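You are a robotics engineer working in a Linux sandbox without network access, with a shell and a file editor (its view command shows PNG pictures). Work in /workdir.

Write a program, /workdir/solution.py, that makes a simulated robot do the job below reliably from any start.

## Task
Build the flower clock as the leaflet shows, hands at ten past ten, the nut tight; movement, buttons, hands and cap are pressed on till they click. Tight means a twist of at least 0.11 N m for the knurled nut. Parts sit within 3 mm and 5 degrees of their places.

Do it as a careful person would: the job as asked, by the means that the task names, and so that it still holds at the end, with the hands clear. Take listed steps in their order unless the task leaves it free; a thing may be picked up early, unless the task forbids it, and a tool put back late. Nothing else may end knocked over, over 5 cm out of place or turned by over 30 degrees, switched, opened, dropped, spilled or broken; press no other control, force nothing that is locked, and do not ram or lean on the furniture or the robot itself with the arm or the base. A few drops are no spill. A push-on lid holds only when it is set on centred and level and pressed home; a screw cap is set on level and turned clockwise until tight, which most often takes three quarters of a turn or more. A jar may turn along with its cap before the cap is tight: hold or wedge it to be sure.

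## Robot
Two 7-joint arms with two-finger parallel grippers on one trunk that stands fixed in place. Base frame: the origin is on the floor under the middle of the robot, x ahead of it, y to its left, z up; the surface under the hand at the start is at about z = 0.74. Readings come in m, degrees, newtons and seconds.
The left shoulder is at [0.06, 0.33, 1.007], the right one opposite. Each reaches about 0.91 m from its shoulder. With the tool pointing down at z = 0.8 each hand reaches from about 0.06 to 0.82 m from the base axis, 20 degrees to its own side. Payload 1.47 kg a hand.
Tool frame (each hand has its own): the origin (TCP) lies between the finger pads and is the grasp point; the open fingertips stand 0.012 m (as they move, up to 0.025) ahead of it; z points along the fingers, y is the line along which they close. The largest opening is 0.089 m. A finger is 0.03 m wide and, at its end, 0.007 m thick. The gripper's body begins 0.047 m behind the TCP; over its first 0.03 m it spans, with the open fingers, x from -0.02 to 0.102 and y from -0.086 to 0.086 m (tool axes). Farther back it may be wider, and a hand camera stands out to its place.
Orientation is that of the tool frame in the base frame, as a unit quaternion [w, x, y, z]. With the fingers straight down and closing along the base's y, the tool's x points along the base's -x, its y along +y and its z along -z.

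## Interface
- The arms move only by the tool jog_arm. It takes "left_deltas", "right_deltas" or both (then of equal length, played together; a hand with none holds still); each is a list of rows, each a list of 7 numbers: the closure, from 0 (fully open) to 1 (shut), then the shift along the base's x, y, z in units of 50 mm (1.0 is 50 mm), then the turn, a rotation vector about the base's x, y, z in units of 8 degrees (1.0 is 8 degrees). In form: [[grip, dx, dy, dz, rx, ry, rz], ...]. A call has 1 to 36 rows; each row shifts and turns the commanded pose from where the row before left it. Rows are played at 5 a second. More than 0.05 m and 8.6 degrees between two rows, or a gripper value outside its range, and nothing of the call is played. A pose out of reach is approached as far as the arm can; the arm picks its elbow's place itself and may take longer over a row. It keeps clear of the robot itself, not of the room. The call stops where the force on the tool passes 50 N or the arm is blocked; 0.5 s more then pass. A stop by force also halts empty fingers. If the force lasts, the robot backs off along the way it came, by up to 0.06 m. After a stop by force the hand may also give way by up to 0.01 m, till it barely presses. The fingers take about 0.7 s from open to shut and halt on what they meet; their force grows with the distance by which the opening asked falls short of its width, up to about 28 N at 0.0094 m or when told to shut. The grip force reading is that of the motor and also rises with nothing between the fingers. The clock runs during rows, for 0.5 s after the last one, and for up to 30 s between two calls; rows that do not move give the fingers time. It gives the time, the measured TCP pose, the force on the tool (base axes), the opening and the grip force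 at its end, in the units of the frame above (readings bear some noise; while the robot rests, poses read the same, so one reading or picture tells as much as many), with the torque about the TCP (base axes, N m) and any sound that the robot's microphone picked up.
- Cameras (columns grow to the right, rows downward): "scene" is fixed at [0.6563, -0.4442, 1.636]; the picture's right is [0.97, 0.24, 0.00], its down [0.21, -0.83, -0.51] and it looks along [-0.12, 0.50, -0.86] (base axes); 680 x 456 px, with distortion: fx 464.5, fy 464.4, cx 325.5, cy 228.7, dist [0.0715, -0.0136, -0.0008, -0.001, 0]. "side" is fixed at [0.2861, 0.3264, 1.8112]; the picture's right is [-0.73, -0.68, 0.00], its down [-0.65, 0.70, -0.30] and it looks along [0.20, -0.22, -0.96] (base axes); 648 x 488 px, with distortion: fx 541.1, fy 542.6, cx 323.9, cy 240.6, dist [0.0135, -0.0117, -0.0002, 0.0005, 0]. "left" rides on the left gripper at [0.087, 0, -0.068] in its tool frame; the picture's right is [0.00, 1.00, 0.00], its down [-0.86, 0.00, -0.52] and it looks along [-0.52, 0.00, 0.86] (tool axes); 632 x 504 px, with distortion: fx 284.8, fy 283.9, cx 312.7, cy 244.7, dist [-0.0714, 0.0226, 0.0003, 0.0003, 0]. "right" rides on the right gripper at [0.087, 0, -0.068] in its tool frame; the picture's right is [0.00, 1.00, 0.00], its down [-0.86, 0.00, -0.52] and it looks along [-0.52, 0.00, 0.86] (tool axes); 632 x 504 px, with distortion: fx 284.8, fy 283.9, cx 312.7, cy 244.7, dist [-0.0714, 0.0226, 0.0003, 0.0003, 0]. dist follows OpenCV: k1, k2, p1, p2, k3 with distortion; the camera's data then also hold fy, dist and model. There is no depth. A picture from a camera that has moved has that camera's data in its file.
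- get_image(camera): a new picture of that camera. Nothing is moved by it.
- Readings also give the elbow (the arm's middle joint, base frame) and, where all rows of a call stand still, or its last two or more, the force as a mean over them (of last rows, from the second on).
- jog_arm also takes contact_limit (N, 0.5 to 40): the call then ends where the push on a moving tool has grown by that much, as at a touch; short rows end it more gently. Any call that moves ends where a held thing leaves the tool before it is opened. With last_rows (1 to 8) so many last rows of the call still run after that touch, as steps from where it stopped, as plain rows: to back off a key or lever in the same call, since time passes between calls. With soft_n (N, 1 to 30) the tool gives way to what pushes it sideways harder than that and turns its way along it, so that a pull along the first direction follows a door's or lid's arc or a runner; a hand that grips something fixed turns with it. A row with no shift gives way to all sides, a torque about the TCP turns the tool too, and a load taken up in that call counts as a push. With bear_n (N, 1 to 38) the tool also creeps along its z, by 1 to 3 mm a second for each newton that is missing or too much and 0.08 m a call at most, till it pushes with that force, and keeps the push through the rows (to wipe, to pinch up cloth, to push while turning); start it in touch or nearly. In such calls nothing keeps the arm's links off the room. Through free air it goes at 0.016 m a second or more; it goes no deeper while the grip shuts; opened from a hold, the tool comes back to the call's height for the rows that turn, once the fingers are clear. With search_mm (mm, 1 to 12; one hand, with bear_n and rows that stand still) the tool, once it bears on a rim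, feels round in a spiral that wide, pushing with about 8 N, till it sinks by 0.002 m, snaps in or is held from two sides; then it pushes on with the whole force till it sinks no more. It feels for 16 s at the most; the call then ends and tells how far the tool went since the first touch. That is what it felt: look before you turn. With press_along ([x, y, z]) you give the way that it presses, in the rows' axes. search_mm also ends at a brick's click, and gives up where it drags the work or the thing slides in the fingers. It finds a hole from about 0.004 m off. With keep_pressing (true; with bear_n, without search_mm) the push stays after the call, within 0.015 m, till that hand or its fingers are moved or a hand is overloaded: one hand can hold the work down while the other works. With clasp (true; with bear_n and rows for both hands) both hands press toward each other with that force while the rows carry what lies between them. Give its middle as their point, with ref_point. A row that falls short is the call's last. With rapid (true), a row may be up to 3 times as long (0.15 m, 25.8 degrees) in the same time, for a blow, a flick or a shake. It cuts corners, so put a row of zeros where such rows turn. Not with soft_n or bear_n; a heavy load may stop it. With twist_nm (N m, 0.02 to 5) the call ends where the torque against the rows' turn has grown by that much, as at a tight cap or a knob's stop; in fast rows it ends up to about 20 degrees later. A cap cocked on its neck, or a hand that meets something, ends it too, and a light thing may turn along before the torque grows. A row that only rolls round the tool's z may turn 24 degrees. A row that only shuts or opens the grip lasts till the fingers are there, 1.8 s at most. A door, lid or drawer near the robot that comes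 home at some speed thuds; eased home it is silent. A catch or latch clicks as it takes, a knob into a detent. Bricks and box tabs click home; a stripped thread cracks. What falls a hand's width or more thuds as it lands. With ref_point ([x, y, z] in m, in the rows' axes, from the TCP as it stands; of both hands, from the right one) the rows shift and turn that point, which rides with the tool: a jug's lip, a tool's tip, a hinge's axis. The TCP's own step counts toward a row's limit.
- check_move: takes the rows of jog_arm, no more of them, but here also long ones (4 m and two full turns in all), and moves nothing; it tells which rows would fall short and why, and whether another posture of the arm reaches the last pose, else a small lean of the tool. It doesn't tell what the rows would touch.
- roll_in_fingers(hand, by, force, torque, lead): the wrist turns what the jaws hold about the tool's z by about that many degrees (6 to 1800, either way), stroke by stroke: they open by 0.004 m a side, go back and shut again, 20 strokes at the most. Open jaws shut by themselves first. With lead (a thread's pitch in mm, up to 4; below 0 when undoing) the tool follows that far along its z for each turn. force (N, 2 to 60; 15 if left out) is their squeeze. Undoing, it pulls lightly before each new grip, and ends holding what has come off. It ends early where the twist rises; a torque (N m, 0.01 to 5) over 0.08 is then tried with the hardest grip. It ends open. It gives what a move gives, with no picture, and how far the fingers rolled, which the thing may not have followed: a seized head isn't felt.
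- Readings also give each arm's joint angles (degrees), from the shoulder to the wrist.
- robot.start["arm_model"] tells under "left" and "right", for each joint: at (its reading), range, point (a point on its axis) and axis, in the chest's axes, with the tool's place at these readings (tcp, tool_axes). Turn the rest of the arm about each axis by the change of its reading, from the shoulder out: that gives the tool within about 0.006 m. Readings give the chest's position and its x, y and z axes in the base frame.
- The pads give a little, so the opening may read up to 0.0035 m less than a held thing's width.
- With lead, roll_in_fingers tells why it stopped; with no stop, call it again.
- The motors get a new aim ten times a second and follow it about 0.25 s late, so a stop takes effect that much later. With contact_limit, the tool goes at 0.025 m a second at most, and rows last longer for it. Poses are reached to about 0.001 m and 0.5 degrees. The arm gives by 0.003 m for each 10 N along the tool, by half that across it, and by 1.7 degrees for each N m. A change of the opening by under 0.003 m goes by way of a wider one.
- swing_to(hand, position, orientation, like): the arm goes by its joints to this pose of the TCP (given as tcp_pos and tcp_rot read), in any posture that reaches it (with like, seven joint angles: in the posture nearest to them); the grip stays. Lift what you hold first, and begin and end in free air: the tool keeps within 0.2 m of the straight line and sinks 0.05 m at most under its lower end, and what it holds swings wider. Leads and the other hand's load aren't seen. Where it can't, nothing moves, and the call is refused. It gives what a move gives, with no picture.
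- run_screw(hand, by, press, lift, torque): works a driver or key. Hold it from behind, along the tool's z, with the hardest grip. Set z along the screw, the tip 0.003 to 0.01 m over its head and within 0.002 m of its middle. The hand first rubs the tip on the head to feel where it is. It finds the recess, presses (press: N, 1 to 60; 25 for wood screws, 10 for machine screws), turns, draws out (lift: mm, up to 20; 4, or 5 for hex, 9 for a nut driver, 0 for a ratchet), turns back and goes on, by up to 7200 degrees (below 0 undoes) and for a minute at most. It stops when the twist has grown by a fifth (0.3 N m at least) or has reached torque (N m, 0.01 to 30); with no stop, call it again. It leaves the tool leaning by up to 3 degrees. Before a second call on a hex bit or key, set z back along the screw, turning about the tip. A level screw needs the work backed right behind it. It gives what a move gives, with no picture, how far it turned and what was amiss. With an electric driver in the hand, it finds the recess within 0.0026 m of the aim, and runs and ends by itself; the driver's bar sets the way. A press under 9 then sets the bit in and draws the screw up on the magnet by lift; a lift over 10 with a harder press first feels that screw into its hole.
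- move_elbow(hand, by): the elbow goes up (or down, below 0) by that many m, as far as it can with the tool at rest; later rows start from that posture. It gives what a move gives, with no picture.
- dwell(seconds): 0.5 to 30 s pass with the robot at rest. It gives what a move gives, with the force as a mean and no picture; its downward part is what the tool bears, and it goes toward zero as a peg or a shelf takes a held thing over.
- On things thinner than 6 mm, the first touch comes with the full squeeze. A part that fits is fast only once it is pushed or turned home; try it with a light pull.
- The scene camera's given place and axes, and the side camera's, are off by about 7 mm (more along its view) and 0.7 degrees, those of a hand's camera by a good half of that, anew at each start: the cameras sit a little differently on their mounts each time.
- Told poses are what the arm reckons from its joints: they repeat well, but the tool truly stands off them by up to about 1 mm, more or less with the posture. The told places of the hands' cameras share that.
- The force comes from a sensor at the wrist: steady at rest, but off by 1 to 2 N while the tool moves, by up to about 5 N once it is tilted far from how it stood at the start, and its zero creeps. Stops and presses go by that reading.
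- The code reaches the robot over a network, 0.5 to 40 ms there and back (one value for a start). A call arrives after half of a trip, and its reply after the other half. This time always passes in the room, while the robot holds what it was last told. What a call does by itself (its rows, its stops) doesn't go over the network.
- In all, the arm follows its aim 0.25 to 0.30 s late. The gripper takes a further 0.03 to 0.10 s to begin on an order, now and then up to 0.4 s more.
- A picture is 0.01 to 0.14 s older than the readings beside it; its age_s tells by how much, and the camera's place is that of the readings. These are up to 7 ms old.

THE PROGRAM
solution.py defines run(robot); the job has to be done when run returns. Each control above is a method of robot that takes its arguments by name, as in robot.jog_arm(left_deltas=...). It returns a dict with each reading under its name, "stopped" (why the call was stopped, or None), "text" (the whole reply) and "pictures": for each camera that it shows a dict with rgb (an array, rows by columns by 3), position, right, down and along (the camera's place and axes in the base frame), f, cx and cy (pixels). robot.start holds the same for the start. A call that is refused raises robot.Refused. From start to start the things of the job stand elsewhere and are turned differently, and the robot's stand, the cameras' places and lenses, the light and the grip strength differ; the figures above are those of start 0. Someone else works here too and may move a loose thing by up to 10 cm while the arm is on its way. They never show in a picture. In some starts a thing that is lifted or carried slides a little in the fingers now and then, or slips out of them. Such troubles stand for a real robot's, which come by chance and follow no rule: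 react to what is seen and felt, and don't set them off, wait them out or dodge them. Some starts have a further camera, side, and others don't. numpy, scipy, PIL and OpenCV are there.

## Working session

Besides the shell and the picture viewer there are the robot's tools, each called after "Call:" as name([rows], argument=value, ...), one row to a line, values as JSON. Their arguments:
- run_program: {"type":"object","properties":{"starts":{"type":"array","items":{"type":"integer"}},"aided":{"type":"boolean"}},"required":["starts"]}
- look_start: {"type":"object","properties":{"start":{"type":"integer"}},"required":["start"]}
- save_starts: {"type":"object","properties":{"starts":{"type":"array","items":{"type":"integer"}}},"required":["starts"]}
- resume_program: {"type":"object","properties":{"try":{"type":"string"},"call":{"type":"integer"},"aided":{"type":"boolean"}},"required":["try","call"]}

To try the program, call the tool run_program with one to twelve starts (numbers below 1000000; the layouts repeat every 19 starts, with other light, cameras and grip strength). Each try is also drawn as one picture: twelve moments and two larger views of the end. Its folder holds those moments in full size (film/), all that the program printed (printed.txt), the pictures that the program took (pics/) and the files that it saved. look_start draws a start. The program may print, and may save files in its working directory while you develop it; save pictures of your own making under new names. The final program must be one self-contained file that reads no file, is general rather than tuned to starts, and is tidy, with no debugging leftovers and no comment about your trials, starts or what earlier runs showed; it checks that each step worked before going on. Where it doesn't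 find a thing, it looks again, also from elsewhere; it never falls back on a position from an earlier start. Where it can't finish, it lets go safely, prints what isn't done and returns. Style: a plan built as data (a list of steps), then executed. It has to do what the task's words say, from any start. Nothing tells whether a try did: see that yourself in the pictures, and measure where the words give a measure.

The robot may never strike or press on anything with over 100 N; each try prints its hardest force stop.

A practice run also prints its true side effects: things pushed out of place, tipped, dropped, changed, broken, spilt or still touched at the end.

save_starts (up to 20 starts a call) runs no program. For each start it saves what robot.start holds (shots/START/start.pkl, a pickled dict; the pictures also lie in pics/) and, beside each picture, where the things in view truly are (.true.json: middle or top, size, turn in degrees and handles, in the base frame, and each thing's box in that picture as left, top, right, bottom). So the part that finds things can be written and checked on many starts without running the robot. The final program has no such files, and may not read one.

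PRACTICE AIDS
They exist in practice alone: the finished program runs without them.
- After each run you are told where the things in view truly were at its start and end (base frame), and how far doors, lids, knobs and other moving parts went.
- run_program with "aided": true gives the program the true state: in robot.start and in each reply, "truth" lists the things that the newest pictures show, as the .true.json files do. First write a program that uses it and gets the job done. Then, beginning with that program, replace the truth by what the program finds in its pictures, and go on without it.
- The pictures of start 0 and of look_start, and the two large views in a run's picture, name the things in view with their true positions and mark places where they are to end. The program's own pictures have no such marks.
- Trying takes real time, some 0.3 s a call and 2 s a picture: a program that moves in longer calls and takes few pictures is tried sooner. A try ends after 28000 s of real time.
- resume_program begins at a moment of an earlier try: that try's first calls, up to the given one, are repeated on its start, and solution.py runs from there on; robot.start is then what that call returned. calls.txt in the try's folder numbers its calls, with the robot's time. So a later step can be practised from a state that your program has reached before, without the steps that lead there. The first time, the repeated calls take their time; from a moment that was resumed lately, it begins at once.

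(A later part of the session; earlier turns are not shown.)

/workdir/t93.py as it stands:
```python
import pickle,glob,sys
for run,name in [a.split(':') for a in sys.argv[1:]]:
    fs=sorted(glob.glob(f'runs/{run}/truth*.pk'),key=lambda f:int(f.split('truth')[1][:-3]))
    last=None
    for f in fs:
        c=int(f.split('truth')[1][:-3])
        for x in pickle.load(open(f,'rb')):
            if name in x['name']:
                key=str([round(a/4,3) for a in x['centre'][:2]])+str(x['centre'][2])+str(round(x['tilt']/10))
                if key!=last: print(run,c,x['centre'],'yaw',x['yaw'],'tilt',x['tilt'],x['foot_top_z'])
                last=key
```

```bash
cd /workdir; cat src/g_planner.py; cat src/c_parts.py
```

```text
# ---------------------------------------------------------------- choosing grasps and placings

TRAVEL_HEIGHT = 68 * MM     # of the fingertips and their load over the mat
GRIPPER_BODY = np.vstack([box((-22, 22), (-86, -60, -30, 0, 30, 60, 86), (-47,)), box((60, 102), (-24, 0, 24), (-47,)),
                          box((-38, 38, 80, 117), (-40, 0, 40), (-77,))]
                         + [circle(55 * MM, -z * MM, count=12) for z in (110, 170, 250)])


def finger_points(width, play):
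    """Points on the fingers while they open and close on a width: first the tips, then higher up."""
    inner, outer = width / 2 / MM, (width / 2 + play) / MM
    spans = (inner + 1, inner + 6, outer + 6)
    points = np.vstack([box((-12, -6, 0, 6, 12), spans, (0,)), box((-17, 17), spans, (-4, -13, -22, -31, -41)),
                        box((-9, 0, 9), (outer + 12.8,), (-13,)), box((-17, 0, 17), (outer + 19,), (-38,))])
    return np.vstack([points, points * (1, -1, 1)]) + (0, 0, tip_reach(width))


@dataclass
class Grasp:
    arm: Arm
    load: Load
    tool: Pose
    play: float
    on_ground: bool             # its height is set by what lies under the fingertips


class Planner:
    """Weighs poses of the tool against the scene, in which one thing may be left out.
    A tight planner keeps narrower margins, tries finer steps and disregards doubtful things."""

    def __init__(self, scene, without=None, tight=False):
        self.scene, self.tight = scene, tight
        solids = scene.solids(lambda thing: thing is not without and not (tight and thing.doubtful))
        self.heights = stamp(scene.fixed, solids)
        self.near, self.wide, self.far = (cv2.dilate(self.heights, disc(size)) for size in (1 if tight else 3, 7, 9))

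    def sinking(self, tool, fingers, clearance=0.0):
        """How far the tool must rise to be clear, and a cost for how narrowly it is clear then."""
        fingers, body = tool(fingers), tool(GRIPPER_BODY)
        under = cells(fingers)
        rise = max((self.near[under] - fingers[:, 2]).max() + clearance,
                   (self.far[cells(body)] - body[:, 2]).max() + 3 * MM, 0)
        return rise, np.clip((self.wide[under] - fingers[:, 2] - rise) / MM, 0, 6).max()

    def grasps(self, arm, thing, grip):
        """The ways in which an arm can take a grip on a thing, with their costs."""
        play = min(grip.play, 3 * MM) if self.tight else grip.play
        fingers, pose, sites = finger_points(grip.width, play), thing.pose, grip.sites
        axes, floor = pose.R, grip.floor
        if thing.kind.round and not thing.upright or grip in thing.kind.edgewise:
            axes, floor = np.eye(3), None
            if pose.tilt < 165:
                sites = [(sites[0][0], azimuth(pose.R[:, 2]) + flip + 90 * grip.by_faces) for flip in (0, 180)]
        leans, offsets = (np.linspace(min(values), max(values), 3 * len(values) - 2) if self.tight else values
                          for values in (grip.leans, grip.offsets))
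        for (site, yaw), lean, offset in itertools.product(sites, leans, offsets):
            R = axes @ pointing_down(yaw, lean)
            tool = Pose(pose(site) - R @ (offset * MM, 0, tip_reach(grip.width) - grip.bite), R)
            strain = arm.strain(tool)
            if strain == np.inf:
                continue
            rise, narrow = self.sinking(tool, fingers, grip.clearance)
            if floor is not None:
                rise = max(rise, floor + grip.clearance - (pose.inverse() * tool)(fingers)[:, 2].min())
            bite = grip.bite - rise * np.cos(np.radians(lean))
            along = offset * MM - rise * np.sin(np.radians(lean))
            if bite >= grip.least_bite and (abs(along) < 11 * MM or grip.by_corners):
                tool = tool.shifted(UP * rise)
                askew_on_stand = grip.gentle and not grip.by_corners and yaw % 90 != 0
                cost = (strain + narrow + 6 * (grip.bite - bite) / (grip.bite - grip.least_bite) + abs(along) / (3 * MM)
                        + max(lean / 6, -lean / 4) + abs(arm.spin_to(tool)) / 50 + 12 * askew_on_stand)
                load = Load(thing.kind, grip, tool.inverse() * pose)
                yield cost, Grasp(arm, load, tool, play, rise > 0 or grip.by_corners)

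    @cached_property
    def bare(self):
        """The planner for the same scene without its loose things."""
        scene = copy.copy(self.scene)
        scene.things = []
        return Planner(scene, tight=self.tight)

    def fittings(self, arm, load, seat):
        """The poses on the clock that the arm can give its load at a seat, with their costs. A loose thing
        in the way only adds to the cost: it may have been misread, and the tool is lowered by feel."""
        fingers = finger_points(load.grip.width, 3.5 * MM)
        short_of_seat = 3 * MM if load.kind.tumbles else 1 * MM + max(-load.pose.inverse()(fingers)[:, 2].min(), 2 * MM)
        for yaw in range(0, 360 if load.kind.round else 1, 15):
            target = seat * Pose.level((0, 0, 0), yaw)
            tool = self.scene.clock.pose * target * load.pose.inverse()
            for planner, surcharge in ((self, 0), (self.bare, 15)):
                rise, narrow = planner.sinking(tool.shifted(UP * short_of_seat), fingers)
                if rise < 0.5 * MM:
                    yield arm.strain(tool) + narrow + surcharge, tool, target
                    break

    @cached_property
    def free_spot(self):
        """A bare place on the mat that both arms reach."""
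        bare = (abs(self.heights - self.scene.mat_height) < 0.5 * MM).astype(np.uint8)
        room = cv2.distanceTransform(bare, cv2.DIST_L2, 5) * CELL
        reach = np.hypot(GRID[..., 0] - 0.06, abs(GRID[..., 1]) + 0.33)
        merit = np.minimum(room, 65 * MM) - 0.3 * np.maximum(reach - 0.65, 0) - 0.01 * reach
        return GRID[np.unravel_index(merit.argmax(), merit.shape)] + UP * self.scene.mat_height

    def set_downs(self, arm, load):
        """Poses of the tool that leave its load on a stand of its own or else at the free spot, upright
        or on its side, with their costs."""
        kind, fingers = load.kind, finger_points(load.grip.width, 4 * MM)
        for stand, yaw in itertools.product(kind.stands, range(0, 360, 15)):
            place = self.scene.board * stand * Pose.level((0, 0, 0), yaw)
            tool = place * Pose(load.pose.p, load.as_taken.R).inverse()
            drop, narrow = self.sinking(tool, fingers)
            if self.heights[cells(place.p)] < place.p[2] + 0.5 * MM:
                yield arm.strain(tool) + 3 * drop / MM + narrow, tool.shifted(UP * drop)
        for lean, yaw in itertools.product(() if kind.stands else LEANS + (60,), range(0, 360, 20)):
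            R = pointing_down(yaw, lean)
            part = Thing(kind, Pose((0, 0, 0), R) * load.pose)
            if part.pose.tilt > (108 if kind.tumbles else 20):
                continue
            tipping = part.pose.tilt / 5 if part.pose.tilt < 42 else 20 + abs(part.pose.tilt - 85) / 3
            lowest = min(solid[:, 2].min() for solid in part.body)
            tool = Pose(self.free_spot - (*part.middle[:2], lowest), R)
            drop, narrow = self.sinking(tool, fingers)
            if drop < 8 * MM:
                cost = arm.strain(tool) + arm.straightness(tool) + tipping + drop / MM + narrow + abs(lean) / 15
                yield cost, tool.shifted(UP * drop)

    def topplings(self, arm, load):
        """Poses of the tool that stand a held clock hand on its tip near the free spot, with their costs."""
        length, fingers = load.kind.mark_size, finger_points(load.grip.width, 4 * MM)
        for yaw in range(0, 360, 15):
            R = pointing_down(yaw, 66)
            tool = Pose(self.free_spot - heading(yaw) * length / 2 - R @ load.pose((length, 0, 0)), R)
            if self.sinking(tool.shifted(heading(yaw) * length / 2 - UP * 10 * MM), fingers)[0] == 0:
                yield arm.strain(tool) + arm.straightness(tool) + abs(arm.spin_to(tool)) / 50, tool

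    def drags(self, arm, thing):
        """Poses of the shut fingers on top of a thing, with their costs and the way to a roomier place close by."""
        points, fingers = np.vstack(thing.body), finger_points(0, 0)
        level = abs(self.heights - points[:, 2].min()) < 4 * MM
        room = cv2.distanceTransform(level.astype(np.uint8), cv2.DIST_L2, 5) * CELL
        ways = [heading(direction) * 16 * MM for direction in range(0, 360, 15)]
        way = max(ways, key=lambda way: room[cells(thing.middle + np.outer([0.3, 0.6, 1, 1.3], way))].sum())
        top = np.r_[thing.middle[:2], points[:, 2].max() + tip_reach(0)]
        for yaw, x, y in itertools.product(range(0, 360, 15), (0, 6, -6, 11, -11), (0, 3, -3, 6, -6)):
            R = pointing_down(yaw)
            tool = Pose(top - R @ (x * MM, y * MM, 0), R)
            blocked = sum(self.sinking(tool.shifted(share * way - UP * MM), fingers)[0] for share in (0, 0.5, 1))
            yield arm.strain(tool) + 3 * blocked / MM + abs(x) / 6 + abs(y) / 2 + abs(arm.spin_to(tool)) / 50, tool, way

    def best_grasp(self, arms, thing, seat, surcharge):
        """The cheapest grasp that lets an arm fit the thing at a seat or, failing that, bring it to the free spot."""
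        kind = thing.kind
        ready = thing.upright and (not kind.stands or self.scene.on_stand(thing))
        grips = [kind.grip] * ready + [kind.carry, *kind.flatwise]
        if thing.pose.tilt > 45 and not kind.round:
            grips = [grip for grip in kind.edgewise if abs(thing.pose.R[2] @ heading(grip.sites[0][1] + 90)) < 0.35]
        elif abs(thing.pose.tilt - 90) < 20:
            grips += kind.edgewise
        options = [(cost + surcharge(grasp) + 18 * (grip is not kind.grip) + 30 * (grip.by_faces or grip.by_corners),
                    grasp) for grip in grips for arm in arms for cost, grasp in self.grasps(arm, thing, grip)]
        best, best_cost, endings = None, np.inf, {}
        for cost, grasp in sorted(options, key=lambda option: option[0]):
            if cost >= best_cost:
                break
            arm, load = grasp.arm, grasp.load
            key = (arm, load.grip, *np.round(load.pose.p / MM), *np.round(load.pose.R[:, 2 if kind.round else 0], 1))
            if key not in endings:
                ways = self.fittings(arm, load, seat) if load.grip is kind.grip else self.set_downs(arm, load)
                endings[key] = min((way[0] for way in ways), default=np.inf)
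            if cost + endings[key] < best_cost:
                best, best_cost = grasp, cost + endings[key]
        return best

    def viewpoints(self, arm, thing, goal):
        """Poses of the open tool over its goal from which the camera has a clear sight of a thing, with their costs."""
        fingers, top = finger_points(OPEN, 0), thing.middle + UP * thing.kind.height / 2
        others = [Pose(goal.p, pointing_down(yaw, lean)) for yaw in range(0, 360, 30) for lean in (0, 24, 48)]
        for option, extra in itertools.product([goal] + others, (0, 50 * MM, 110 * MM)):
            tool = Pose((*option.p[:2], self.scene.mat_height + TRAVEL_HEIGHT + 26 * MM + extra), option.R)
            sight = top + np.linspace(0, 0.5, 40)[:, None] * (tool(CAMERA_MOUNT.p) - top)
            blocked = np.clip((self.near[cells(sight)] - sight[:, 2]).max() / MM, 0, 10)
            if self.sinking(tool, fingers)[0] == 0:
                turned = np.linalg.norm(turn_of(option.R @ goal.R.T))
                strain = arm.strain(tool) + arm.straightness(tool) * (option is not goal)
                yield 0.3 * strain + 2 * blocked + turned / 25 + extra / (25 * MM), tool


# ---------------------------------------------------------------- the board and the parts

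# The work board; its origin is the middle of the mat, x points to the rail.
BOARD_THICKNESS = 9 * MM
MAT = box((-160, 160), (-420, 420), (0,))
RAIL = box((151, 159), (-420, 420), (0, 22))
DIAL_STAND = Pose((0, 0.3, 30.5 * MM))
WASHER_STANDS = (Pose((-0.12, 0.145, 8 * MM)), Pose((-0.06, 0.145, 8 * MM)))
FIXTURES = [RAIL, lathe([(52, 0), (52, 17)], DIAL_STAND.p),
            *(stand(box((-16, 16), (-5, 5), (-8, 0))) for stand in WASHER_STANDS),
            *(box((40, 135), (y - 4, y + 4), (0, 8)) for y in (-275, -310))]
WORK_AREA = np.array([(-0.29, -0.58), (0.40, 0.50)])
# The leaflet is a tent card; its origin is the middle of its front edge.
LEAFLET = np.array([(x, y, z) for x, z in [(0, 0), (165, 270), (330, 0)] for y in (-215, 215)]) * MM


@dataclass(eq=False)
class Grip:
    """A way to hold a part."""
    width: float
    sites: list                 # (point between the pads, the tool's yaw), in the part's frame
    bite: float                 # how far the fingertips should reach past that point ...
    least_bite: float           # ... and how far they must
    clearance: float            # between the fingertips and what lies under them
    floor: float = None         # a height on the part that they must also clear
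    leans: tuple = (0,)
    offsets: tuple = (0,)       # of that point along the tool's x, in mm
    gentle: bool = False
    by_faces: bool = False      # of a round part that lies on its side
    by_corners: bool = False    # of the pads, with the tool leaning and touching the ground
    play: float = 6 * MM        # between each open finger and the part


@dataclass(eq=False)
class Kind:
    """What a part looks like and how it is held. Its origin is the middle of its underside;
    the dial's lies in its face."""
    name: str
    shape: list                 # convex solids and printed patches whose outlines show, from front to back
    body: list                  # convex solids that fill it
    paint: list                 # (points on its top, the colours they have)
    mark: str                   # the colour by which it is first spotted ...
    mark_size: float            # ... the length of that spot ...
    mark_at: tuple              # ... and its place on the part
    radius: float
    height: float
    grip: Grip = None           # for fitting it
    carry: Grip = None          # for bringing it to a better place
    edgewise: tuple = ()        # for when it lies on an edge
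    flatwise: tuple = ()        # for when it lies too flat for the fingertips
    toppling: Grip = None       # for turning it over by standing it on its tip
    round: bool = False
    rear: list = None           # its shape as it shows from behind, if that differs
    tilts: tuple = ()           # at which it may come to rest after a fall
    swivel: int = 0             # how far it may turn unawares, when it is held by a round hub
    stands: tuple = ()          # the places on the board where alone it may be put down

    @property
    def small(self):
        return self.radius < 20 * MM

    @cached_property
    def main(self):
        """Points on its largest solid."""
        solid = max(self.body, key=lambda solid: np.ptp(solid, axis=0).max())
        return solid[::1 + len(solid) // 24]

    @property
    def tumbles(self):
        return 90 in self.tilts

    @cached_property
    def attitudes(self):
        """The turns in which it may lie after a fall."""
        return [turn(UP * direction) @ turn((0, tilt, 0)) @ turn(UP * yaw) for tilt in self.tilts
                for direction in range(0, 360, 360 if tilt == 0 else 24 if self.round else 60 if tilt < 90 else 12)
                for yaw in range(0, 1 if self.round else 360, 90 if tilt >= 90 else 10)]

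    def shape_in(self, views, pose):
        from_behind = any(pose.inverse()(view.camera.p)[2] < self.height / 2 for view in views)
        return self.rear if self.rear and from_behind else self.shape

    def swivelled(self, pose):
        return [pose * Pose.level((0, 0, 0), yaw) for yaw in range(-self.swivel, self.swivel + 1, 3)]


def on_dial(hour, radius, z=0.0):
    """A point at an hour mark, in the dial's frame (x toward twelve, z up from the face)."""
    return heading(-30.0 * hour) * radius + UP * z


def ring(radius, z, x=0.0):
    return circle(radius * MM, z * MM, (x * MM, 0), 16)


def all_round(z):
    return [(UP * z, yaw) for yaw in range(0, 360, 15)]


def lengthwise(z):
    return [(UP * z, 180), (UP * z, 0)]


LEANS, OFFSETS = (0, 12, 24, 36, 48, -12, -22), (0, 5, -5, 9, -9)
BRASSY = "brass yellow glare"


def round_part(name, profile, hole, paint, mark, tips):
    """A turned part, gripped with the fingertips tips mm above its underside."""
    radius, height = max(r for r, _ in profile) * MM, profile[-1][1] * MM
    body, thick = [lathe(profile, count=36)], height > 5 * MM
    grip = Grip(2 * radius, all_round(height / 2), height / 2 - tips * MM, -1 * MM, 2.5 * MM, 0.0, LEANS[:3], OFFSETS)
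    if not thick:
        grip = replace(grip, least_bite=2.2 * MM, clearance=1.5 * MM, floor=None, leans=(0,), gentle=True)
    carry = replace(grip, clearance=0.8 * MM, floor=None, leans=LEANS)
    pinch = replace(grip, bite=1.5 * MM, least_bite=1 * MM, clearance=-0.75 * MM, leans=(45,), offsets=(-15,),
                    by_corners=True, play=3 * MM)
    kind = Kind(name, ([lathe([(hole, height / MM)], count=24)] if hole else []) + body, body,
                [(ring(r, height / MM), colours) for r, colours in paint], mark, 2 * radius, (0, 0, 0.8 * height),
                radius, height, grip, carry, [replace(carry, width=height, by_faces=True)],
                round=True, tilts=(0, 25, 47, 69, 90, 115))
    return kind if thick else replace(kind, flatwise=[pinch], tilts=(12, 25), stands=WASHER_STANDS)


def button(colour, flower_radius, flower):
    kind = round_part(colour + " button", [(11.9, 0), (11.9, 9.2), (11.6, 9.9), (10.9, 10.2)], 0,
                      [(10.4, colour + " glare"), (flower_radius, flower)], colour, 3)
    kind.shape.insert(0, lathe([(11.6, 9.9)], count=36))
    return kind


def clock_hand(name, colour, hole, blade):
    length, hub = blade[-1][0], lathe([(7.05, 0), (7.05, 4.8)], count=32)
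    outline = np.array([(x, side * y, 2.5) for x, y in blade for side in (1, -1)]) * MM
    paint = [(box(np.linspace(0.3, 0.7, 6) * length, (-2, 2), (2.5,)), colour), (ring(4.8, 4.8), colour + " dark")]
    grip = Grip(14.1 * MM, lengthwise(2.4 * MM), 4 * MM, 0.0, 0.8 * MM, 0.0, offsets=OFFSETS[:3])
    return Kind(name, [lathe([(hole, 4.8)], count=16), hub[32:], outline, hub], [hub, outline], paint, colour,
                length * MM, (0.38 * length * MM, 0, 3 * MM), 7.05 * MM, 4.8 * MM, grip, replace(grip, leans=LEANS),
                toppling=replace(grip, sites=grip.sites[1:], leans=(-28,), offsets=(8,)), tilts=(8, 20), swivel=15)


PEG_CIRCLE = 72 * MM
PEGS = [lathe([(3, 0), (3, 2.8), (2.1, 3.7)], on_dial(hour, PEG_CIRCLE), 16) for hour in range(12)]
DIAL_PRINT = [np.array([(56, 0, 0), (38, 8, 0), (38, -8, 0)]) * MM] + [
    Pose.level((0, 0, 0), 30 * hour)(box((47, 55), (-0.8, 0.8), (0,))) for hour in range(1, 12)]
DIAL_DISC = lathe([(95, 0), (95, -6.6)], count=144)
BY_TWO_PEGS = Grip(78 * MM, [(on_dial(hour, 62.35 * MM, 2 * MM), -30 * hour) for hour in range(12)],
                   4 * MM, 0.0, 0.0, 0.0, offsets=(8,), play=3.5 * MM)
DIAL = Kind("dial", PEGS + DIAL_PRINT + [lathe([(4.15, 0)], count=24), DIAL_DISC],
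            PEGS + [DIAL_DISC, lathe([(10, -13.5), (10, -6.6)], count=12)],
            [(ring(89, 0), "cream white glare"), (ring(2.5, 0, 44), "red")], "red", 18 * MM, (44 * MM, 0, 0),
            95 * MM, 0.0, BY_TWO_PEGS, replace(BY_TWO_PEGS), tilts=(0, 7), stands=(DIAL_STAND,))

FRAME = box((-33.85, 33.85), (-33.85, 33.85), (13.4,))
CASE_RIM = [lathe([(70.1, 25)], count=16), lathe([(78, 0), (78, 25)], count=144)]
HANGER = [lathe([(6, 1.8)], (110.2 * MM, 0), 24), lathe([(10.95, 1.8)], (110.2 * MM, 0), 36),
          box((78, 99), (-6.7, 6.7), (1.8,))]
CASE = Kind("case", [box((28.65, 33.85), (-9, 9), (13.4,)), box((-28.65, 28.65), (-28.65, 28.65), (13.4,)), FRAME,
                     box((66, 76.5), (-12.9, 12.9), (25,))] + CASE_RIM + HANGER,
            [lathe([(78, 8)], count=24), FRAME] + HANGER + [
                Pose.level((0, 0, 0), yaw)(box((69, 78), (-15, 15), (0, 25))) for yaw in np.arange(0, 360, 22.5)],
            [(ring(74, 25), "wood"), (ring(8.5, 1.8, 110.2), BRASSY)], "wood", 156 * MM, (0, 0, 15 * MM),
            78 * MM, 25 * MM)

SHAFT = [lathe([(r, low), (r, high)], count=16)
         for r, low, high in [(1, 45.5, 49.8), (1.6, 40, 45.5), (2.3, 30, 40), (4, 14.1, 29.3)]]
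HOUSING = [box((28, 40), (-8, 8), (0, 12)), box((-28, 28), (-28, 28), (0, 14.1))]
MOVEMENT = Kind("movement", SHAFT + [HOUSING[1][1::2]] + HOUSING, SHAFT + HOUSING,
                [(ring(20, 9), "grey umber slate"), (ring(2.5, 9, 36.5), "red")], "red", 18 * MM, (34 * MM, 0, 9 * MM),
                28 * MM, 14.1 * MM, Grip(56 * MM, lengthwise(11.5 * MM), 3.5 * MM, 2 * MM, 2 * MM, offsets=OFFSETS[:3]),
                Grip(8 * MM, all_round(23 * MM), 5 * MM, 0.0, 2 * MM, 16.2 * MM, LEANS, OFFSETS),
                [Grip(width * MM, [((x * MM, 0, 7 * MM), yaw)], 12 * MM, 5 * MM, 2 * MM, None, LEANS)
                 for width, x, yaw in [(56, 0, 0), (68, 6, 90)]],
                rear=HOUSING[::-1] + SHAFT[::-1], tilts=(10, 25, 90, 128))

RUBBER_WASHER = round_part("rubber washer", [(13, 0), (13, 1.8)], 4.33, [(8, "dark umber")], "dark umber", -5)
BRASS_WASHER = round_part("brass washer", [(11, 0), (11, 1.6)], 4.33, [(7.5, BRASSY)], "brass yellow", -3)
NUT = round_part("nut", [(12.37, 0), (12.37, 8)], 4.05, [(6.5, BRASSY)], "brass yellow", 2.5)
NUT.grip = replace(NUT.grip, leans=(0,), offsets=(0,))
CAP = round_part("cap", [(6.3, 0), (6.3, 8), (5.85, 9.15), (4.8, 9.6)], 0, [(3, BRASSY)], "brass yellow", 3)
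BUTTONS = [button("purple", 1.6, "cream yellow brass wood"), button("yellow", 5, "pansy"),
           button("pink", 2.5, "slate"), button("blue", 4.5, "rose")]
HOUR_HAND = clock_hand("hour hand", "brown chestnut", 2.49, [(7, 2.95), (16, 6.95), (25.9, 5.6), (40.1, 0)])
MINUTE_HAND = clock_hand("minute hand", "green", 1.86, [(7, 2.6), (22.9, 5.46), (36.7, 4.36), (56.2, 0)])
```

```bash
cd /workdir; sed -n '/^64 129s/,/^100 /p' runs/033_start2/log.txt | cut -c1-170 | head -75; python t93.py 033_start2:rubber | tail -12; cat dv.py | head -40
```

```text
64 129s l do.let_go.go.travel 4r d(0.0 0.0 39.3) a0  -> (491.1 117.5 841.2) F[-0.1, -0.2, -0.1] Tz0.0 w30.4 g0.1 q27,63  
65 134s l find_clock.look_from.go.travel 23r d(40.1 1.4 107.1) a174  -> (530.6 120.8 949.0) F[-0.1, 0.0, -0.1] Tz0.0 w88.4 g0.1 q49,-112  
66 l do.find_clock.look_from.look get_image #18
   see_clock 0.0s: True (492.8 119.3 748.1) y-0.8 t0.1 [sup 0.89 n967 b0.03]
67 138s l do.look_from.go.travel 17r d(-39.2 -1.6 -107.9) a118  -> (490.8 118.9 841.4) F[0.1, 0.0, -0.2] Tz0.01 w88.4 g0.1 q32,7  
68 l _exp.do.look_from.look get_image #19
69 139s l do.on_seat.go.travel 1r d(0.0 0.0 0.0) a0  -> (490.6 118.6 841.2) F[0.1, 0.0, -0.2] Tz0.0 w88.4 g0.3 q32,7  
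70 l _exp.do.on_seat.look get_image #20
   see_clock 0.0s: True (492.1 119.4 748.4) y-0.8 t0.1 [sup 0.86 n1248 b0.09]
   seen_at 0.0s: rubber washer (492.3 119.6 771.0) y-0.8 t0.1 s0.29 miss (0.2 0.2 -0.4) y-0.0 t0.0 [sup 0.29 n58 b0.04]
   seen_at 0.0s: rubber washer (492.2 119.6 775.2) y-0.8 t0.1 s0.27 miss (0.1 0.3 3.7) y0.0 t0.0 [sup 0.27 n62 b-0.01]
   seen_at 0.0s: rubber washer (491.9 119.5 782.3) y-0.8 t0.1 s0.46 miss (-0.2 0.2 10.8) y-0.0 t0.0 [sup 0.46 n63 b-0.01]
   seen_at 0.0s: rubber washer (492.1 119.5 784.1) y-0.8 t0.1 s0.55 miss (-0.0 0.1 12.7) y-0.0 t0.0 [sup 0.55 n60 b0.07]
   seen_at 0.0s: rubber washer (492.2 119.4 785.8) y-0.8 t0.1 s0.41 miss (0.1 0.1 14.3) y0.0 t0.0 [sup 0.41 n73 b0.20]
   seen_at 0.0s: rubber washer (492.1 119.0 789.1) y-0.8 t0.1 s0.27 miss (-0.1 -0.3 17.7) y0.0 t0.0 [sup 0.27 n73 b0.01]
71 140s l take_in_place.grasp.go.travel 5r d(-0.3 0.3 -0.3) a26  -> (490.8 118.7 841.2) F[0.1, -0.1, -0.2] Tz0.01 w38.4 g0.0 q28,32  
72 142s l do.take_in_place.grasp.move 3r d(-0.4 0.2 -23.4) a0  -> (490.4 119.2 817.5) F[0.0, 0.2, -0.1] Tz0.01 w38.4 g0.0 q27,34  
73 144s l do.take_in_place.grasp.feel 8r d(0.0 -0.3 -13.7) a0 {'contact_limit': 2.0} -> (490.2 119.4 803.3) F[0.0, 0.0, 0.1] Tz0.01 w38.4 g0.3 q26,35  
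74 145s l do.take_in_place.grasp.close_on 1r d(0.0 0.0 0.0) a0  -> (490.2 119.4 803.4) F[-0.1, -0.3, 0.2] Tz0.0 w22.4 g2.2 q26,35  
75 146s l _exp.do.let_go.open_to 1r d(0.0 0.0 0.0) a0  -> (490.2 119.4 803.4) F[-0.1, -0.2, 0.0] Tz0.01 w30.4 g0.1 q26,35  
76 147s l do.let_go.go.travel 4r d(0.0 0.0 37.7) a0  -> (490.1 118.8 841.4) F[0.0, 0.0, -0.1] Tz0.01 w30.4 g0.0 q28,32  
77 151s l find_clock.look_from.go.travel 19r d(41.1 0.2 106.9) a143  -> (531.4 118.8 947.6) F[0.0, 0.0, -0.3] Tz0.01 w88.8 g0.1 q47,-112  
78 l do.find_clock.look_from.look get_image #21
   see_clock 0.0s: True (492.9 120.5 748.3) y-0.8 t0.1 [sup 0.88 n968 b0.03]
79 156s l do.look_from.go.travel 17r d(-39.7 1.0 -106.7) a118  -> (491.9 121.2 840.2) F[0.0, -0.2, 0.0] Tz0.01 w88.8 g0.1 q30,7  
80 l _exp.do.look_from.look get_image #22
81 157s l do.on_seat.go.travel 3r d(0.0 0.0 0.9) a0  -> (490.9 120.7 841.4) F[0.0, -0.1, -0.2] Tz0.0 w88.8 g0.0 q30,7  
82 l _exp.do.on_seat.look get_image #23
   see_clock 0.0s: True (492.2 120.6 748.4) y-0.8 t0.1 [sup 0.86 n1247 b0.11]
   seen_at 0.0s: rubber washer (492.1 120.4 771.7) y-0.8 t0.1 s0.16 miss (-0.1 -0.2 0.2) y-0.0 t0.0 [sup 0.16 n58 b0.02]
   seen_at 0.0s: rubber washer (491.9 120.5 777.0) y-0.8 t0.1 s0.32 miss (-0.2 -0.1 5.5) y-0.0 t0.0 [sup 0.32 n62 b0.07]
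   seen_at 0.0s: rubber washer (492.0 120.7 782.0) y-0.8 t0.1 s0.56 miss (-0.2 0.1 10.5) y0.0 t0.0 [sup 0.56 n66 b0.08]
   seen_at 0.0s: rubber washer (492.2 120.7 783.3) y-0.8 t0.1 s0.55 miss (-0.0 0.1 11.8) y0.0 t0.0 [sup 0.55 n60 b0.04]
   seen_at 0.0s: rubber washer (492.2 120.7 786.0) y-0.8 t0.1 s0.39 miss (0.1 0.1 14.5) y-0.0 t0.0 [sup 0.39 n71 b0.18]
   seen_at 0.0s: rubber washer (492.2 120.4 789.1) y-0.8 t0.1 s0.25 miss (0.0 -0.1 17.6) y-0.0 t0.0 [sup 0.25 n75 b-0.00]
83 158s l take_in_place.grasp.go.travel 5r d(-5.7 -0.6 -0.4) a25  -> (485.8 120.9 840.8) F[0.0, -0.2, 0.0] Tz0.01 w37.6 g0.0 q27,31  
84 160s l do.take_in_place.grasp.move 3r d(-0.4 -0.7 -25.0) a0  -> (485.5 119.7 816.5) F[0.0, -0.1, -0.1] Tz0.01 w37.6 g0.1 q28,34  
85 162s l do.take_in_place.grasp.feel 9r d(-0.1 0.5 -14.7) a0 {'contact_limit': 2.0} -> (485.5 119.8 801.9) F[0.0, -0.2, -0.2] Tz0.01 w37.6 g0.1 q28,35  
86 163s l do.take_in_place.grasp.close_on 1r d(0.0 0.0 0.0) a0  -> (485.5 119.7 801.9) F[0.0, -0.2, 0.0] Tz0.01 w22.4 g1.9 q28,35  
87 164s l _exp.do.let_go.open_to 1r d(0.0 0.0 0.0) a0  -> (484.8 120.7 800.9) F[-0.1, -0.2, -0.1] Tz0.01 w30.4 g0.2 q27,35  
88 165s l do.let_go.go.travel 5r d(0.0 0.0 40.2) a0  -> (485.4 120.0 841.6) F[0.0, -0.3, -0.3] Tz0.0 w30.4 g0.0 q29,32  
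89 170s l find_clock.look_from.go.travel 19r d(45.8 -1.0 106.8) a143  -> (530.4 118.4 948.1) F[0.0, -0.1, -0.3] Tz0.01 w88.8 g0.0 q47,-111  
90 l do.find_clock.look_from.look get_image #24
   see_clock 0.0s: True (493.0 120.9 748.5) y-0.8 t0.1 [sup 0.89 n961 b0.02]
91 174s l do.look_from.go.travel 17r d(-38.8 2.1 -107.4) a118  -> (492.3 120.2 840.7) F[0.1, 0.0, -0.1] Tz0.0 w88.8 g0.0 q30,7  
92 l _exp.do.look_from.look get_image #25
93 175s l do.on_seat.go.travel 3r d(0.0 0.0 0.2) a0  -> (492.3 120.3 840.7) F[0.0, 0.1, -0.2] Tz0.0 w88.8 g0.0 q30,7  
94 l _exp.do.on_seat.look get_image #26
   see_clock 0.0s: True (492.2 120.7 748.4) y-0.8 t0.1 [sup 0.86 n1251 b0.10]
   seen_at 0.0s: rubber washer (492.3 120.6 771.2) y-0.8 t0.1 s0.26 miss (0.0 0.0 -0.3) y-0.0 t0.0 [sup 0.26 n58 b-0.05]
   seen_at 0.0s: rubber washer (492.0 120.3 776.0) y-0.8 t0.1 s0.24 miss (-0.2 -0.3 4.5) y-0.0 t0.0 [sup 0.24 n62 b0.04]
   seen_at 0.0s: rubber washer (492.0 120.8 781.5) y-0.8 t0.1 s0.61 miss (-0.2 0.2 10.0) y-0.0 t0.0 [sup 0.61 n64 b0.09]
   seen_at 0.0s: rubber washer (492.1 120.9 784.4) y-0.8 t0.1 s0.50 miss (-0.1 0.3 12.9) y-0.0 t0.0 [sup 0.50 n58 b0.22]
   seen_at 0.0s: rubber washer (492.0 120.1 787.2) y-0.8 t0.1 s0.33 miss (-0.2 -0.4 15.7) y0.0 t0.0 [sup 0.33 n72 b-0.08]
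   seen_at 0.0s: rubber washer (492.1 120.3 788.8) y-0.8 t0.1 s0.24 miss (-0.1 -0.3 17.3) y-0.0 t0.0 [sup 0.24 n72 b0.15]
95 177s l take_in_place.grasp.go.travel 6r d(-7.1 0.1 0.3) a25  -> (485.4 120.2 841.4) F[0.0, 0.1, -0.1] Tz0.0 w38.0 g0.1 q27,32  
96 178s l do.take_in_place.grasp.move 3r d(-0.1 0.1 -26.3) a0  -> (484.3 120.4 815.0) F[0.1, -0.1, -0.2] Tz0.0 w38.0 g0.0 q26,33  
97 181s l do.take_in_place.grasp.feel 8r d(1.0 -0.1 -13.9) a0 {'contact_limit': 2.0} -> (485.2 120.3 800.7) F[0.2, 0.1, -0.1] Tz0.01 w38.0 g0.0 q25,34  
98 182s l do.take_in_place.grasp.close_on 1r d(0.0 0.0 0.0) a0  -> (485.2 120.3 800.8) F[0.0, -0.1, 0.2] Tz0.01 w22.4 g2.4 q25,34  
99 182s l _exp.do.let_go.open_to 1r d(0.0 0.0 0.0) a0  -> (485.2 120.3 800.8) F[0.2, 0.0, -0.1] Tz0.01 w30.0 g0.1 q25,34  
100 184s l do.let_go.go.travel 5r d(0.0 0.0 40.3) a0  -> (485.3 120.4 840.5) F[0.0, 0.1, -0.4] Tz0.01 w30.0 g0.1 q26,32  
033_start2 4 [0.382, 0.265, 0.758] yaw -90.0 tilt 0 [0.757, 0.759]
033_start2 55 [0.491, 0.118, 0.825] yaw -61.0 tilt 16 [0.82, 0.829]
033_start2 57 [0.492, 0.12, 0.793] yaw -61.0 tilt 16 [0.788, 0.797]
033_start2 66 [0.492, 0.119, 0.785] yaw -67.0 tilt 26 [0.779, 0.792]
033_start2 138 [0.492, 0.123, 0.786] yaw -71.0 tilt 28 [0.778, 0.793]
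033_start2 148 [0.492, 0.124, 0.785] yaw -70.0 tilt 26 [0.779, 0.792]
033_start2 163 [0.491, 0.124, 0.774] yaw -71.0 tilt 0 [0.773, 0.775]
"""dev: reload a look from a run"""
from lab import *
exec(open('/workdir/src/z_dev.py').read().split('_LOG = [None]')[0]+"\nclass Tap: pass\n")
def look(run,call):
    b=loads(open(f'/workdir/runs/{run}/look{call}.z','rb').read())
    k=[int(l.split('#')[1]) for l in open(f'/workdir/runs/{run}/log.txt') if l.startswith(f'{call} ') and 'get_image' in l][0]
    f=sorted((x for x in glob.glob(f'/workdir/runs/{run}/pics/*.png') if '/000_' not in x),key=lambda x:int(x.split('/')[-1].split('_')[0]))
    f=f[k-1+len(f)-sum('get_image' in l for l in open(f'/workdir/runs/{run}/log.txt'))]
    j=json.load(open(f[:-4]+'.json')); j['rgb']=cv2.imread(f)[...,::-1]
    return b,HandView(j,b.arm.width,b.arm.correction)
def mm(p): return '(' + ' '.join(f'{x * 1000:.1f}' for x in p) + ')'
def ps(p): return f'{mm(p.p)} y{p.yaw:.1f} t{p.tilt:.1f}'
_look=look
def look(run,call):
    b,v=_look(run,call); sc=b.scene
    b.searches=b.set_downs=0
    if sc.clock is not None and b.fitted: sc.clock.kind=assembly(b.base,b.fitted)
    if sc.leaflet:
        x, y, _ = np.moveaxis(sc.leaflet.inverse()(GRID), -1, 0); depth, half_width, top = LEAFLET[3]
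        sc.fixed = stamp((sc.leaflet.p[2] + np.maximum(1 - abs(x / depth - 1), 0) * top * (abs(y) < half_width)).astype(np.float32), map(sc.board, [MAT] + FIXTURES))
    return b,v
def crop(v,solids,at,r=60,size=300):
    uv=v.project(at).astype(int); bx=[max(uv[0]-r,0),max(uv[1]-r,0),uv[0]+r,uv[1]+r]
    return cv2.resize(draw(v,solids,size,box=bx),(size,size))
def show(ims,n=5,f='v/a.png'):
    ims=list(ims); ims+=[ims[0]*0]*(-len(ims)%n if len(ims)>n else 0)
    cv2.imwrite('/workdir/'+f,np.vstack([np.hstack(ims[i:i+n]) for i in range(0,len(ims),n)])[...,::-1])
def refix(sc):
    x, y, _ = np.moveaxis(sc.leaflet.inverse()(GRID), -1, 0); depth, half_width, top = LEAFLET[3]
    sc.fixed = stamp((sc.leaflet.p[2] + np.maximum(1 - abs(x / depth - 1), 0) * top * (abs(y) < half_width)).astype(np.float32), map(sc.board, [MAT] + FIXTURES))
def step(run,n):
    b,_,_=loads(open(f'/workdir/runs/{run}/step{n}.z','rb').read()); return b
def raw(v,at,r=50,size=380):
    uv=v.project(np.asarray(at,float)); M=np.array([[size/(2*r),0,size/2-uv[0]*size/(2*r)],[0,size/(2*r),size/2-uv[1]*size/(2*r)]])
    return cv2.warpAffine(v.rgb,M,(size,size),flags=cv2.INTER_CUBIC)
```

```bash
cd /workdir; for s in 11 7; do echo "== $s"; grep -n "" runs/033_start$s/log.txt | grep -E -B9 -A3 "_flip|flip" | cut -d: -f2- | grep -v seen_at | cut -c1-215 | tail -32; done
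```

```text
== 11
   plan_grasp 0.1s: nut (650.3 213.4 748.9) y0.0 t0.0 s0.99: left grip (650.3 213.4 776.3) yaw -180 lean 0 in(0.0 0.0 27.4) ground True play 0.006
108 216s l inspect.look_from.go.travel 5r d(11.0 145.4 1.1) a1  -> (651.0 214.0 842.8) F[0.5, -0.1, -0.1] Tz0.0 w88.8 g0.1 q17,18  
109 l take.inspect.look_from.look get_image #29
   inspect 0.4s: nut (650.3 213.4 748.9) y0.0 t0.0 s0.99 -> nut (649.9 213.3 756.9) y0.0 t180.0 s0.88
   plan_grasp 0.2s: nut (649.9 213.3 756.9) y0.0 t180.0 s0.88: left CARRY (654.7 213.3 776.5) yaw -180 lean 12 in(-0.7 0.0 20.1) ground True play 0.006
110 218s l take.grasp.go.travel 3r d(4.5 -0.7 0.8) a12  -> (655.5 213.3 843.4) F[0.5, -0.1, -0.1] Tz0.01 w37.3 g0.0 q17,16  
111 219s l _flip.take.grasp.move 4r d(0.0 0.1 -52.8) a0  -> (655.0 213.6 790.7) F[0.8, 0.1, -0.2] Tz0.0 w37.3 g0.0 q16,16  
112 222s l _flip.take.grasp.feel 11r d(0.5 -0.2 -18.1) a0 {'contact_limit': 2.0} -> (656.6 213.8 776.4) F[0.5, 0.1, 0.3] Tz0.0 w37.3 g0.1 q16,16 stopped in row 11 (left hand): the force on the tool changed 
113 223s l _flip.take.grasp.shift 2r d(0.0 0.0 1.5) a0  -> (656.4 213.6 777.5) F[0.9, 0.2, -0.4] Tz0.0 w37.3 g0.1 q16,16  
114 224s l _flip.take.grasp.close_on 1r d(0.0 0.0 0.0) a0  -> (656.5 213.7 777.5) F[0.7, 0.0, -0.3] Tz0.0 w24.8 g21.3 q16,16  
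115 227s l take.set_down.go.travel 15r d(-120.3 -285.6 65.2) a72  -> (535.6 -72.0 843.4) F[-1.1, -0.3, -0.4] Tz0.06 w24.8 g21.3 q-11,138  
116 l _flip.take.set_down.look get_image #30
117 230s l _flip.take.set_down.move 4r d(0.2 0.1 -48.9) a0  -> (536.4 -71.7 794.5) F[-0.9, -0.3, -0.5] Tz0.05 w24.8 g21.1 q-10,144  
118 233s l _flip.take.set_down.feel 10r d(0.0 0.0 -26.0) a0 {'contact_limit': 2.0} -> (536.8 -71.8 775.0) F[-1.0, -0.2, -0.1] Tz0.03 w24.8 g20.7 q-10,147 stopped in row 9 (left hand): the force on the tool changed  
119 234s l take.set_down.release.open_to 1r d(0.0 0.0 0.0) a0  -> (536.8 -71.7 775.0) F[-1.0, -0.1, -0.3] Tz0.02 w32.1 g0.0 q-10,147  
   plan_grasp 1.0s: nut (553.0 -71.9 763.5) y-0.8 t107.9 s2.00: left CARRY (566.5 -71.9 784.0) yaw 180 lean 12 in(-9.0 0.0 22.9) ground False play 0.006
120 237s l look_from.go.swing.travel 8r d(0.0 0.0 135.0) a0  -> (536.0 -71.4 909.6) F[-1.0, -0.2, -0.3] Tz0.04 w88.8 g0.0 q-9,127  
121 239s l look_from.go.swing.swing swing_to #30  -> (566.7 -72.3 909.7) F[0.5, -0.1, -0.2] Tz0.0 w88.8 g0.0 q-1,38  
122 240s l inspect.look_from.go.travel 3r d(0.5 0.5 -66.9) a0  -> (566.7 -71.8 843.4) F[0.1, -0.3, -0.1] Tz0.0 w88.8 g0.0 q-0,39  
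123 l take.inspect.look_from.look get_image #31
   inspect 0.5s: nut (553.0 -71.9 763.5) y-0.8 t107.9 s2.00 -> nut (568.9 -71.9 756.9) y0.0 t180.0 s0.94
   plan_grasp 0.3s: nut (568.9 -71.9 756.9) y0.0 t180.0 s0.94: left CARRY (564.6 -79.5 777.2) yaw 60 lean 22 in(-0.5 -0.0 22.1) ground True play 0.006
124 245s l take.grasp.go.travel 17r d(-1.3 -7.8 0.9) a122  -> (565.1 -79.8 844.5) F[0.3, -0.3, 0.2] Tz0.04 w36.7 g0.1 q12,-62  
125 247s l _flip.take.grasp.move 4r d(0.2 0.3 -53.2) a0  -> (566.1 -78.7 792.0) F[0.0, -0.6, 0.7] Tz0.03 w36.7 g0.1 q11,-60  
126 249s l _flip.take.grasp.feel 11r d(-0.8 -0.8 -18.7) a0 {'contact_limit': 2.0} -> (565.2 -80.0 777.6) F[0.1, -0.5, 0.8] Tz0.02 w36.7 g0.1 q11,-59 stopped in row 9 (left hand): the force on the tool changed  
127 250s l _flip.take.grasp.shift 2r d(0.0 0.0 1.5) a0  -> (565.0 -80.1 778.4) F[-0.1, -0.2, 0.4] Tz0.01 w36.7 g0.2 q11,-59  
128 251s l _flip.take.grasp.close_on 1r d(0.0 0.0 0.0) a0  -> (565.0 -80.1 778.4) F[0.3, -0.3, 0.6] Tz0.03 w0.0 g16.6 q11,-59  
129 252s l _exp._flip.let_go.open_to 1r d(0.0 0.0 0.0) a0  -> (565.1 -80.1 778.4) F[0.0, -0.3, 0.5] Tz0.02 w8.1 g0.0 q11,-59  
130 254s l _flip.let_go.go.travel 6r d(0.0 0.0 65.8) a0  -> (564.7 -79.6 845.1) F[0.0, -0.4, 0.2] Tz0.02 w8.1 g0.0 q12,-62  
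   FLIPPED nut
=== step 4 nut after call 130
   plan_grasp 0.3s: nut (568.9 -71.9 756.9) y0.0 t180.0 s0.94: left CARRY (564.7 -74.3 776.5) yaw 30 lean 12 in(-0.7 -0.0 20.2) ground True play 0.006
== 7
   plan_grasp 0.2s: cap (453.0 202.1 749.4) y0.0 t0.0 s0.78: left grip (453.0 202.1 777.3) yaw -150 lean 0 in(0.0 -0.0 27.9) ground False play 0.006
161 278s r use.park.swing.travel 3r d(0.0 0.0 67.3) a0  -> (590.5 24.9 909.8) F[0.7, -0.2, 0.4] Tz-0.01 w20.8 g0.0 q16,-81  
162 280s r use.park.swing.swing swing_to #39  -> (339.7 -470.0 1000.1) F[0.4, -0.2, -0.1] Tz-0.01 w20.8 g0.0 q-1,1  
163 283s l inspect.look_from.go.travel 10r d(113.6 -268.8 -157.2) a3  -> (453.5 200.3 842.8) F[-0.5, -0.4, -0.1] Tz0.03 w88.9 g0.1 q30,49  
164 l take.inspect.look_from.look get_image #40
   inspect 0.6s: cap (453.0 202.1 749.4) y0.0 t0.0 s0.78 -> cap (451.4 203.2 758.9) y0.0 t180.0 s0.77
   plan_grasp 0.4s: cap (451.4 203.2 758.9) y0.0 t180.0 s0.77: left CARRY (458.9 207.5 777.7) yaw -150 lean 22 in(-1.0 0.0 20.7) ground True play 0.006
165 286s l take.grasp.go.travel 4r d(5.8 6.2 2.0) a22  -> (459.6 207.0 845.3) F[-0.4, -0.6, 0.0] Tz-0.02 w24.7 g0.1 q28,36  
166 287s l _flip.take.grasp.move 4r d(-0.3 -0.4 -53.4) a0  -> (459.0 206.4 791.6) F[-0.2, -0.5, 0.0] Tz-0.01 w24.7 g0.0 q26,36  
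167 289s l _flip.take.grasp.feel 10r d(0.3 0.2 -17.1) a0 {'contact_limit': 2.0} -> (458.7 206.7 777.5) F[-0.3, -0.2, 0.3] Tz0.01 w24.7 g0.0 q26,36 stopped in row 10 (left hand): the force on the tool changed 
168 290s l _flip.take.grasp.shift 2r d(0.0 0.0 0.8) a0  -> (458.4 206.8 778.8) F[-0.4, -0.1, -0.1] Tz0.01 w24.7 g0.1 q26,36  
169 292s l _flip.take.grasp.close_on 1r d(0.0 0.0 0.0) a0  -> (460.4 207.1 781.1) F[0.4, 0.4, 5.0] Tz-0.01 w0.0 g22.0 q26,36  
170 293s l _exp._flip.let_go.open_to 1r d(0.0 0.0 0.0) a0  -> (460.1 207.1 781.1) F[-0.5, -0.4, -0.1] Tz-0.01 w8.1 g0.0 q26,36  
171 295s l _flip.let_go.go.travel 6r d(0.0 0.0 63.6) a0  -> (458.6 206.4 842.4) F[-0.4, -0.3, -0.1] Tz0.01 w8.1 g0.1 q27,36  
   FLIPPED cap
=== step 19 cap after call 171
   plan_grasp 0.4s: cap (451.4 203.2 758.9) y0.0 t180.0 s0.77: left CARRY (455.7 210.7 777.7) yaw -120 lean 22 in(-1.0 0.0 20.7) ground True play 0.006
```

```bash
cd /workdir; for s in 2 7; do echo "== $s"; grep -E -B3 -A3 "topple" runs/033_start$s/log.txt | grep -v seen_at | cut -c1-215 | head -22; done
```

```text
== 2
176 300s r _exp.set_down.feel 10r d(0.0 0.0 -26.0) a0 {'contact_limit': 2.0} -> (433.0 -106.7 774.4) F[-0.6, -0.5, 1.7] Tz0.0 w14.0 g27.2 q32,123 stopped in row 9 (right hand): the force on the tool changed 
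177 301s r _exp.set_down.release.open_to 1r d(0.0 0.0 0.0) a0  -> (432.9 -106.7 774.3) F[0.0, -0.3, 0.1] Tz0.0 w20.8 g0.0 q32,123  
178 303s r inspect.look_from.go.travel 7r d(0.0 0.0 67.7) a0  -> (433.0 -106.5 842.3) F[0.0, -0.1, -0.1] Tz0.0 w88.8 g0.1 q36,114  
179 r topple.inspect.look_from.look get_image #46
   inspect 0.7s: hour hand (432.3 -107.5 749.1) y-80.0 t0.0 s2.00 -> hour hand (432.2 -108.5 748.5) y-79.2 t0.0 s0.92
180 308s r topple.grasp.go.travel 23r d(-0.7 2.2 1.0) a181  -> (433.1 -105.2 842.0) F[-0.5, -0.1, 0.3] Tz0.03 w25.6 g0.0 q52,-31  
181 310s r _exp.topple.grasp.move 4r d(-0.8 0.8 -51.5) a0  -> (432.0 -103.6 790.7) F[-0.2, -0.1, 0.5] Tz0.0 w25.6 g0.0 q47,-25  
182 312s r _exp.topple.grasp.feel 10r d(0.3 -0.8 -17.7) a0 {'contact_limit': 2.0} -> (432.6 -105.0 778.1) F[-0.1, -0.5, 0.5] Tz0.02 w25.6 g0.1 q46,-24 stopped in row 8 (right hand): the force on the tool changed 
183 313s r _exp.topple.grasp.shift 2r d(0.0 0.0 0.9) a0  -> (432.1 -104.1 778.9) F[0.0, -0.5, 0.1] Tz0.01 w25.6 g0.1 q46,-24  
184 314s r _exp.topple.grasp.close_on 1r d(0.0 0.0 0.0) a0  -> (432.0 -102.4 780.8) F[-1.1, 0.7, 4.5] Tz0.02 w0.0 g22.1 q46,-24  
185 315s r _exp.let_go.open_to 1r d(0.0 0.0 0.0) a0  -> (431.9 -102.3 781.2) F[-0.5, 0.0, 1.0] Tz0.03 w8.0 g0.2 q46,-24  
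186 317s r _exp.let_go.go.travel 6r d(0.0 0.0 62.1) a0  -> (432.3 -104.2 840.7) F[0.0, -0.3, -0.1] Tz0.0 w8.0 g0.1 q50,-31  
=== step 17 hour hand after call 186
--
214 364s r _exp.set_down.feel 10r d(0.0 0.0 -26.0) a0 {'contact_limit': 2.0} -> (431.0 -106.4 775.0) F[-0.2, -0.6, 0.7] Tz0.0 w14.0 g28.2 q30,-58 stopped in row 8 (right hand): the force on the tool changed 
215 366s r _exp.set_down.release.open_to 1r d(0.0 0.0 0.0) a0  -> (430.8 -105.6 774.7) F[-0.2, -0.5, 0.0] Tz0.0 w20.8 g0.0 q30,-58  
216 368s r inspect.look_from.go.travel 7r d(0.0 0.0 67.1) a0  -> (431.3 -105.6 842.1) F[-0.3, -0.5, -0.2] Tz0.0 w88.8 g0.1 q34,-66  
217 r topple.inspect.look_from.look get_image #53
   inspect 0.8s: minute hand (430.4 -108.0 749.9) y-80.2 t0.0 s2.00 -> minute hand (430.7 -108.0 748.5) y-80.4 t0.0 s0.91
218 370s r topple.grasp.go.travel 5r d(-0.4 1.6 1.2) a28  -> (430.3 -104.1 842.6) F[-0.4, -0.5, 0.2] Tz0.03 w26.4 g0.1 q32,-35  
219 371s r _exp.topple.grasp.move 4r d(0.6 -0.1 -52.2) a0  -> (430.9 -104.4 790.5) F[-0.3, -0.5, 0.0] Tz0.02 w26.4 g0.1 q30,-30  
220 373s r _exp.topple.grasp.feel 10r d(0.0 0.2 -17.6) a0 {'contact_limit': 2.0} -> (431.4 -104.0 778.1) F[-0.2, -0.5, 0.8] Tz0.0 w26.4 g0.2 q29,-29 stopped in row 8 (right hand): the force on the tool changed 
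== 7
107 198s r _exp.set_down.feel 10r d(0.0 0.0 -26.0) a0 {'contact_limit': 2.0} -> (509.4 -137.4 775.1) F[0.6, -0.4, 0.5] Tz0.0 w14.0 g28.5 q20,113 stopped in row 9 (right hand): the force on the tool changed 
108 199s r _exp.set_down.release.open_to 1r d(0.0 0.0 0.0) a0  -> (509.4 -137.4 775.0) F[0.5, -0.2, 0.2] Tz0.0 w20.8 g0.0 q20,113  
109 201s r inspect.look_from.go.travel 7r d(0.0 0.0 67.9) a0  -> (509.7 -138.0 842.7) F[0.2, -0.2, -0.2] Tz0.0 w88.9 g0.2 q23,109  
110 r topple.inspect.look_from.look get_image #28
   inspect 0.7s: hour hand (510.5 -137.4 749.7) y-80.0 t0.0 s2.00 -> hour hand (510.8 -138.0 749.4) y-81.0 t0.0 s0.99
111 202s r _exp.let_go.open_to 1r d(0.0 0.0 0.0) a0  -> (509.7 -138.0 842.6) F[0.1, -0.3, -0.1] Tz-0.01 w88.9 g0.0 q23,109  
112 203s r _exp.let_go.go.travel 1r d(0.0 0.0 0.0) a0  -> (509.7 -138.0 842.6) F[0.2, -0.1, 0.0] Tz-0.01 w88.9 g0.1 q23,109  
--
140 250s r _exp.set_down.feel 10r d(0.0 0.0 -26.0) a0 {'contact_limit': 2.0} -> (509.9 -133.1 775.3) F[0.7, -0.4, 0.2] Tz-0.01 w14.0 g27.9 q6,-54 stopped in row 9 (right hand): the force on the tool changed 
141 251s r _exp.set_down.release.open_to 1r d(0.0 0.0 0.0) a0  -> (509.9 -133.2 775.3) F[0.4, -0.2, 0.0] Tz0.0 w20.8 g0.1 q6,-54  
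142 253s r inspect.look_from.go.travel 7r d(0.0 0.0 67.6) a0  -> (510.5 -133.6 842.8) F[0.5, -0.2, 0.3] Tz-0.02 w88.9 g0.0 q6,-55  
143 r topple.inspect.look_from.look get_image #35
   inspect 0.9s: minute hand (510.2 -138.2 750.0) y-100.1 t0.0 s2.00 -> minute hand (510.3 -138.4 749.4) y-99.4 t0.0 s0.91
144 254s r _exp.let_go.open_to 1r d(0.0 0.0 0.0) a0  -> (510.4 -133.6 842.6) F[0.3, -0.4, 0.2] Tz-0.02 w88.9 g0.0 q6,-55  
145 255s r _exp.let_go.go.travel 1r d(0.0 0.0 0.0) a0  -> (510.4 -133.6 842.6) F[0.2, -0.3, 0.3] Tz-0.01 w88.9 g0.1 q6,-55  
```

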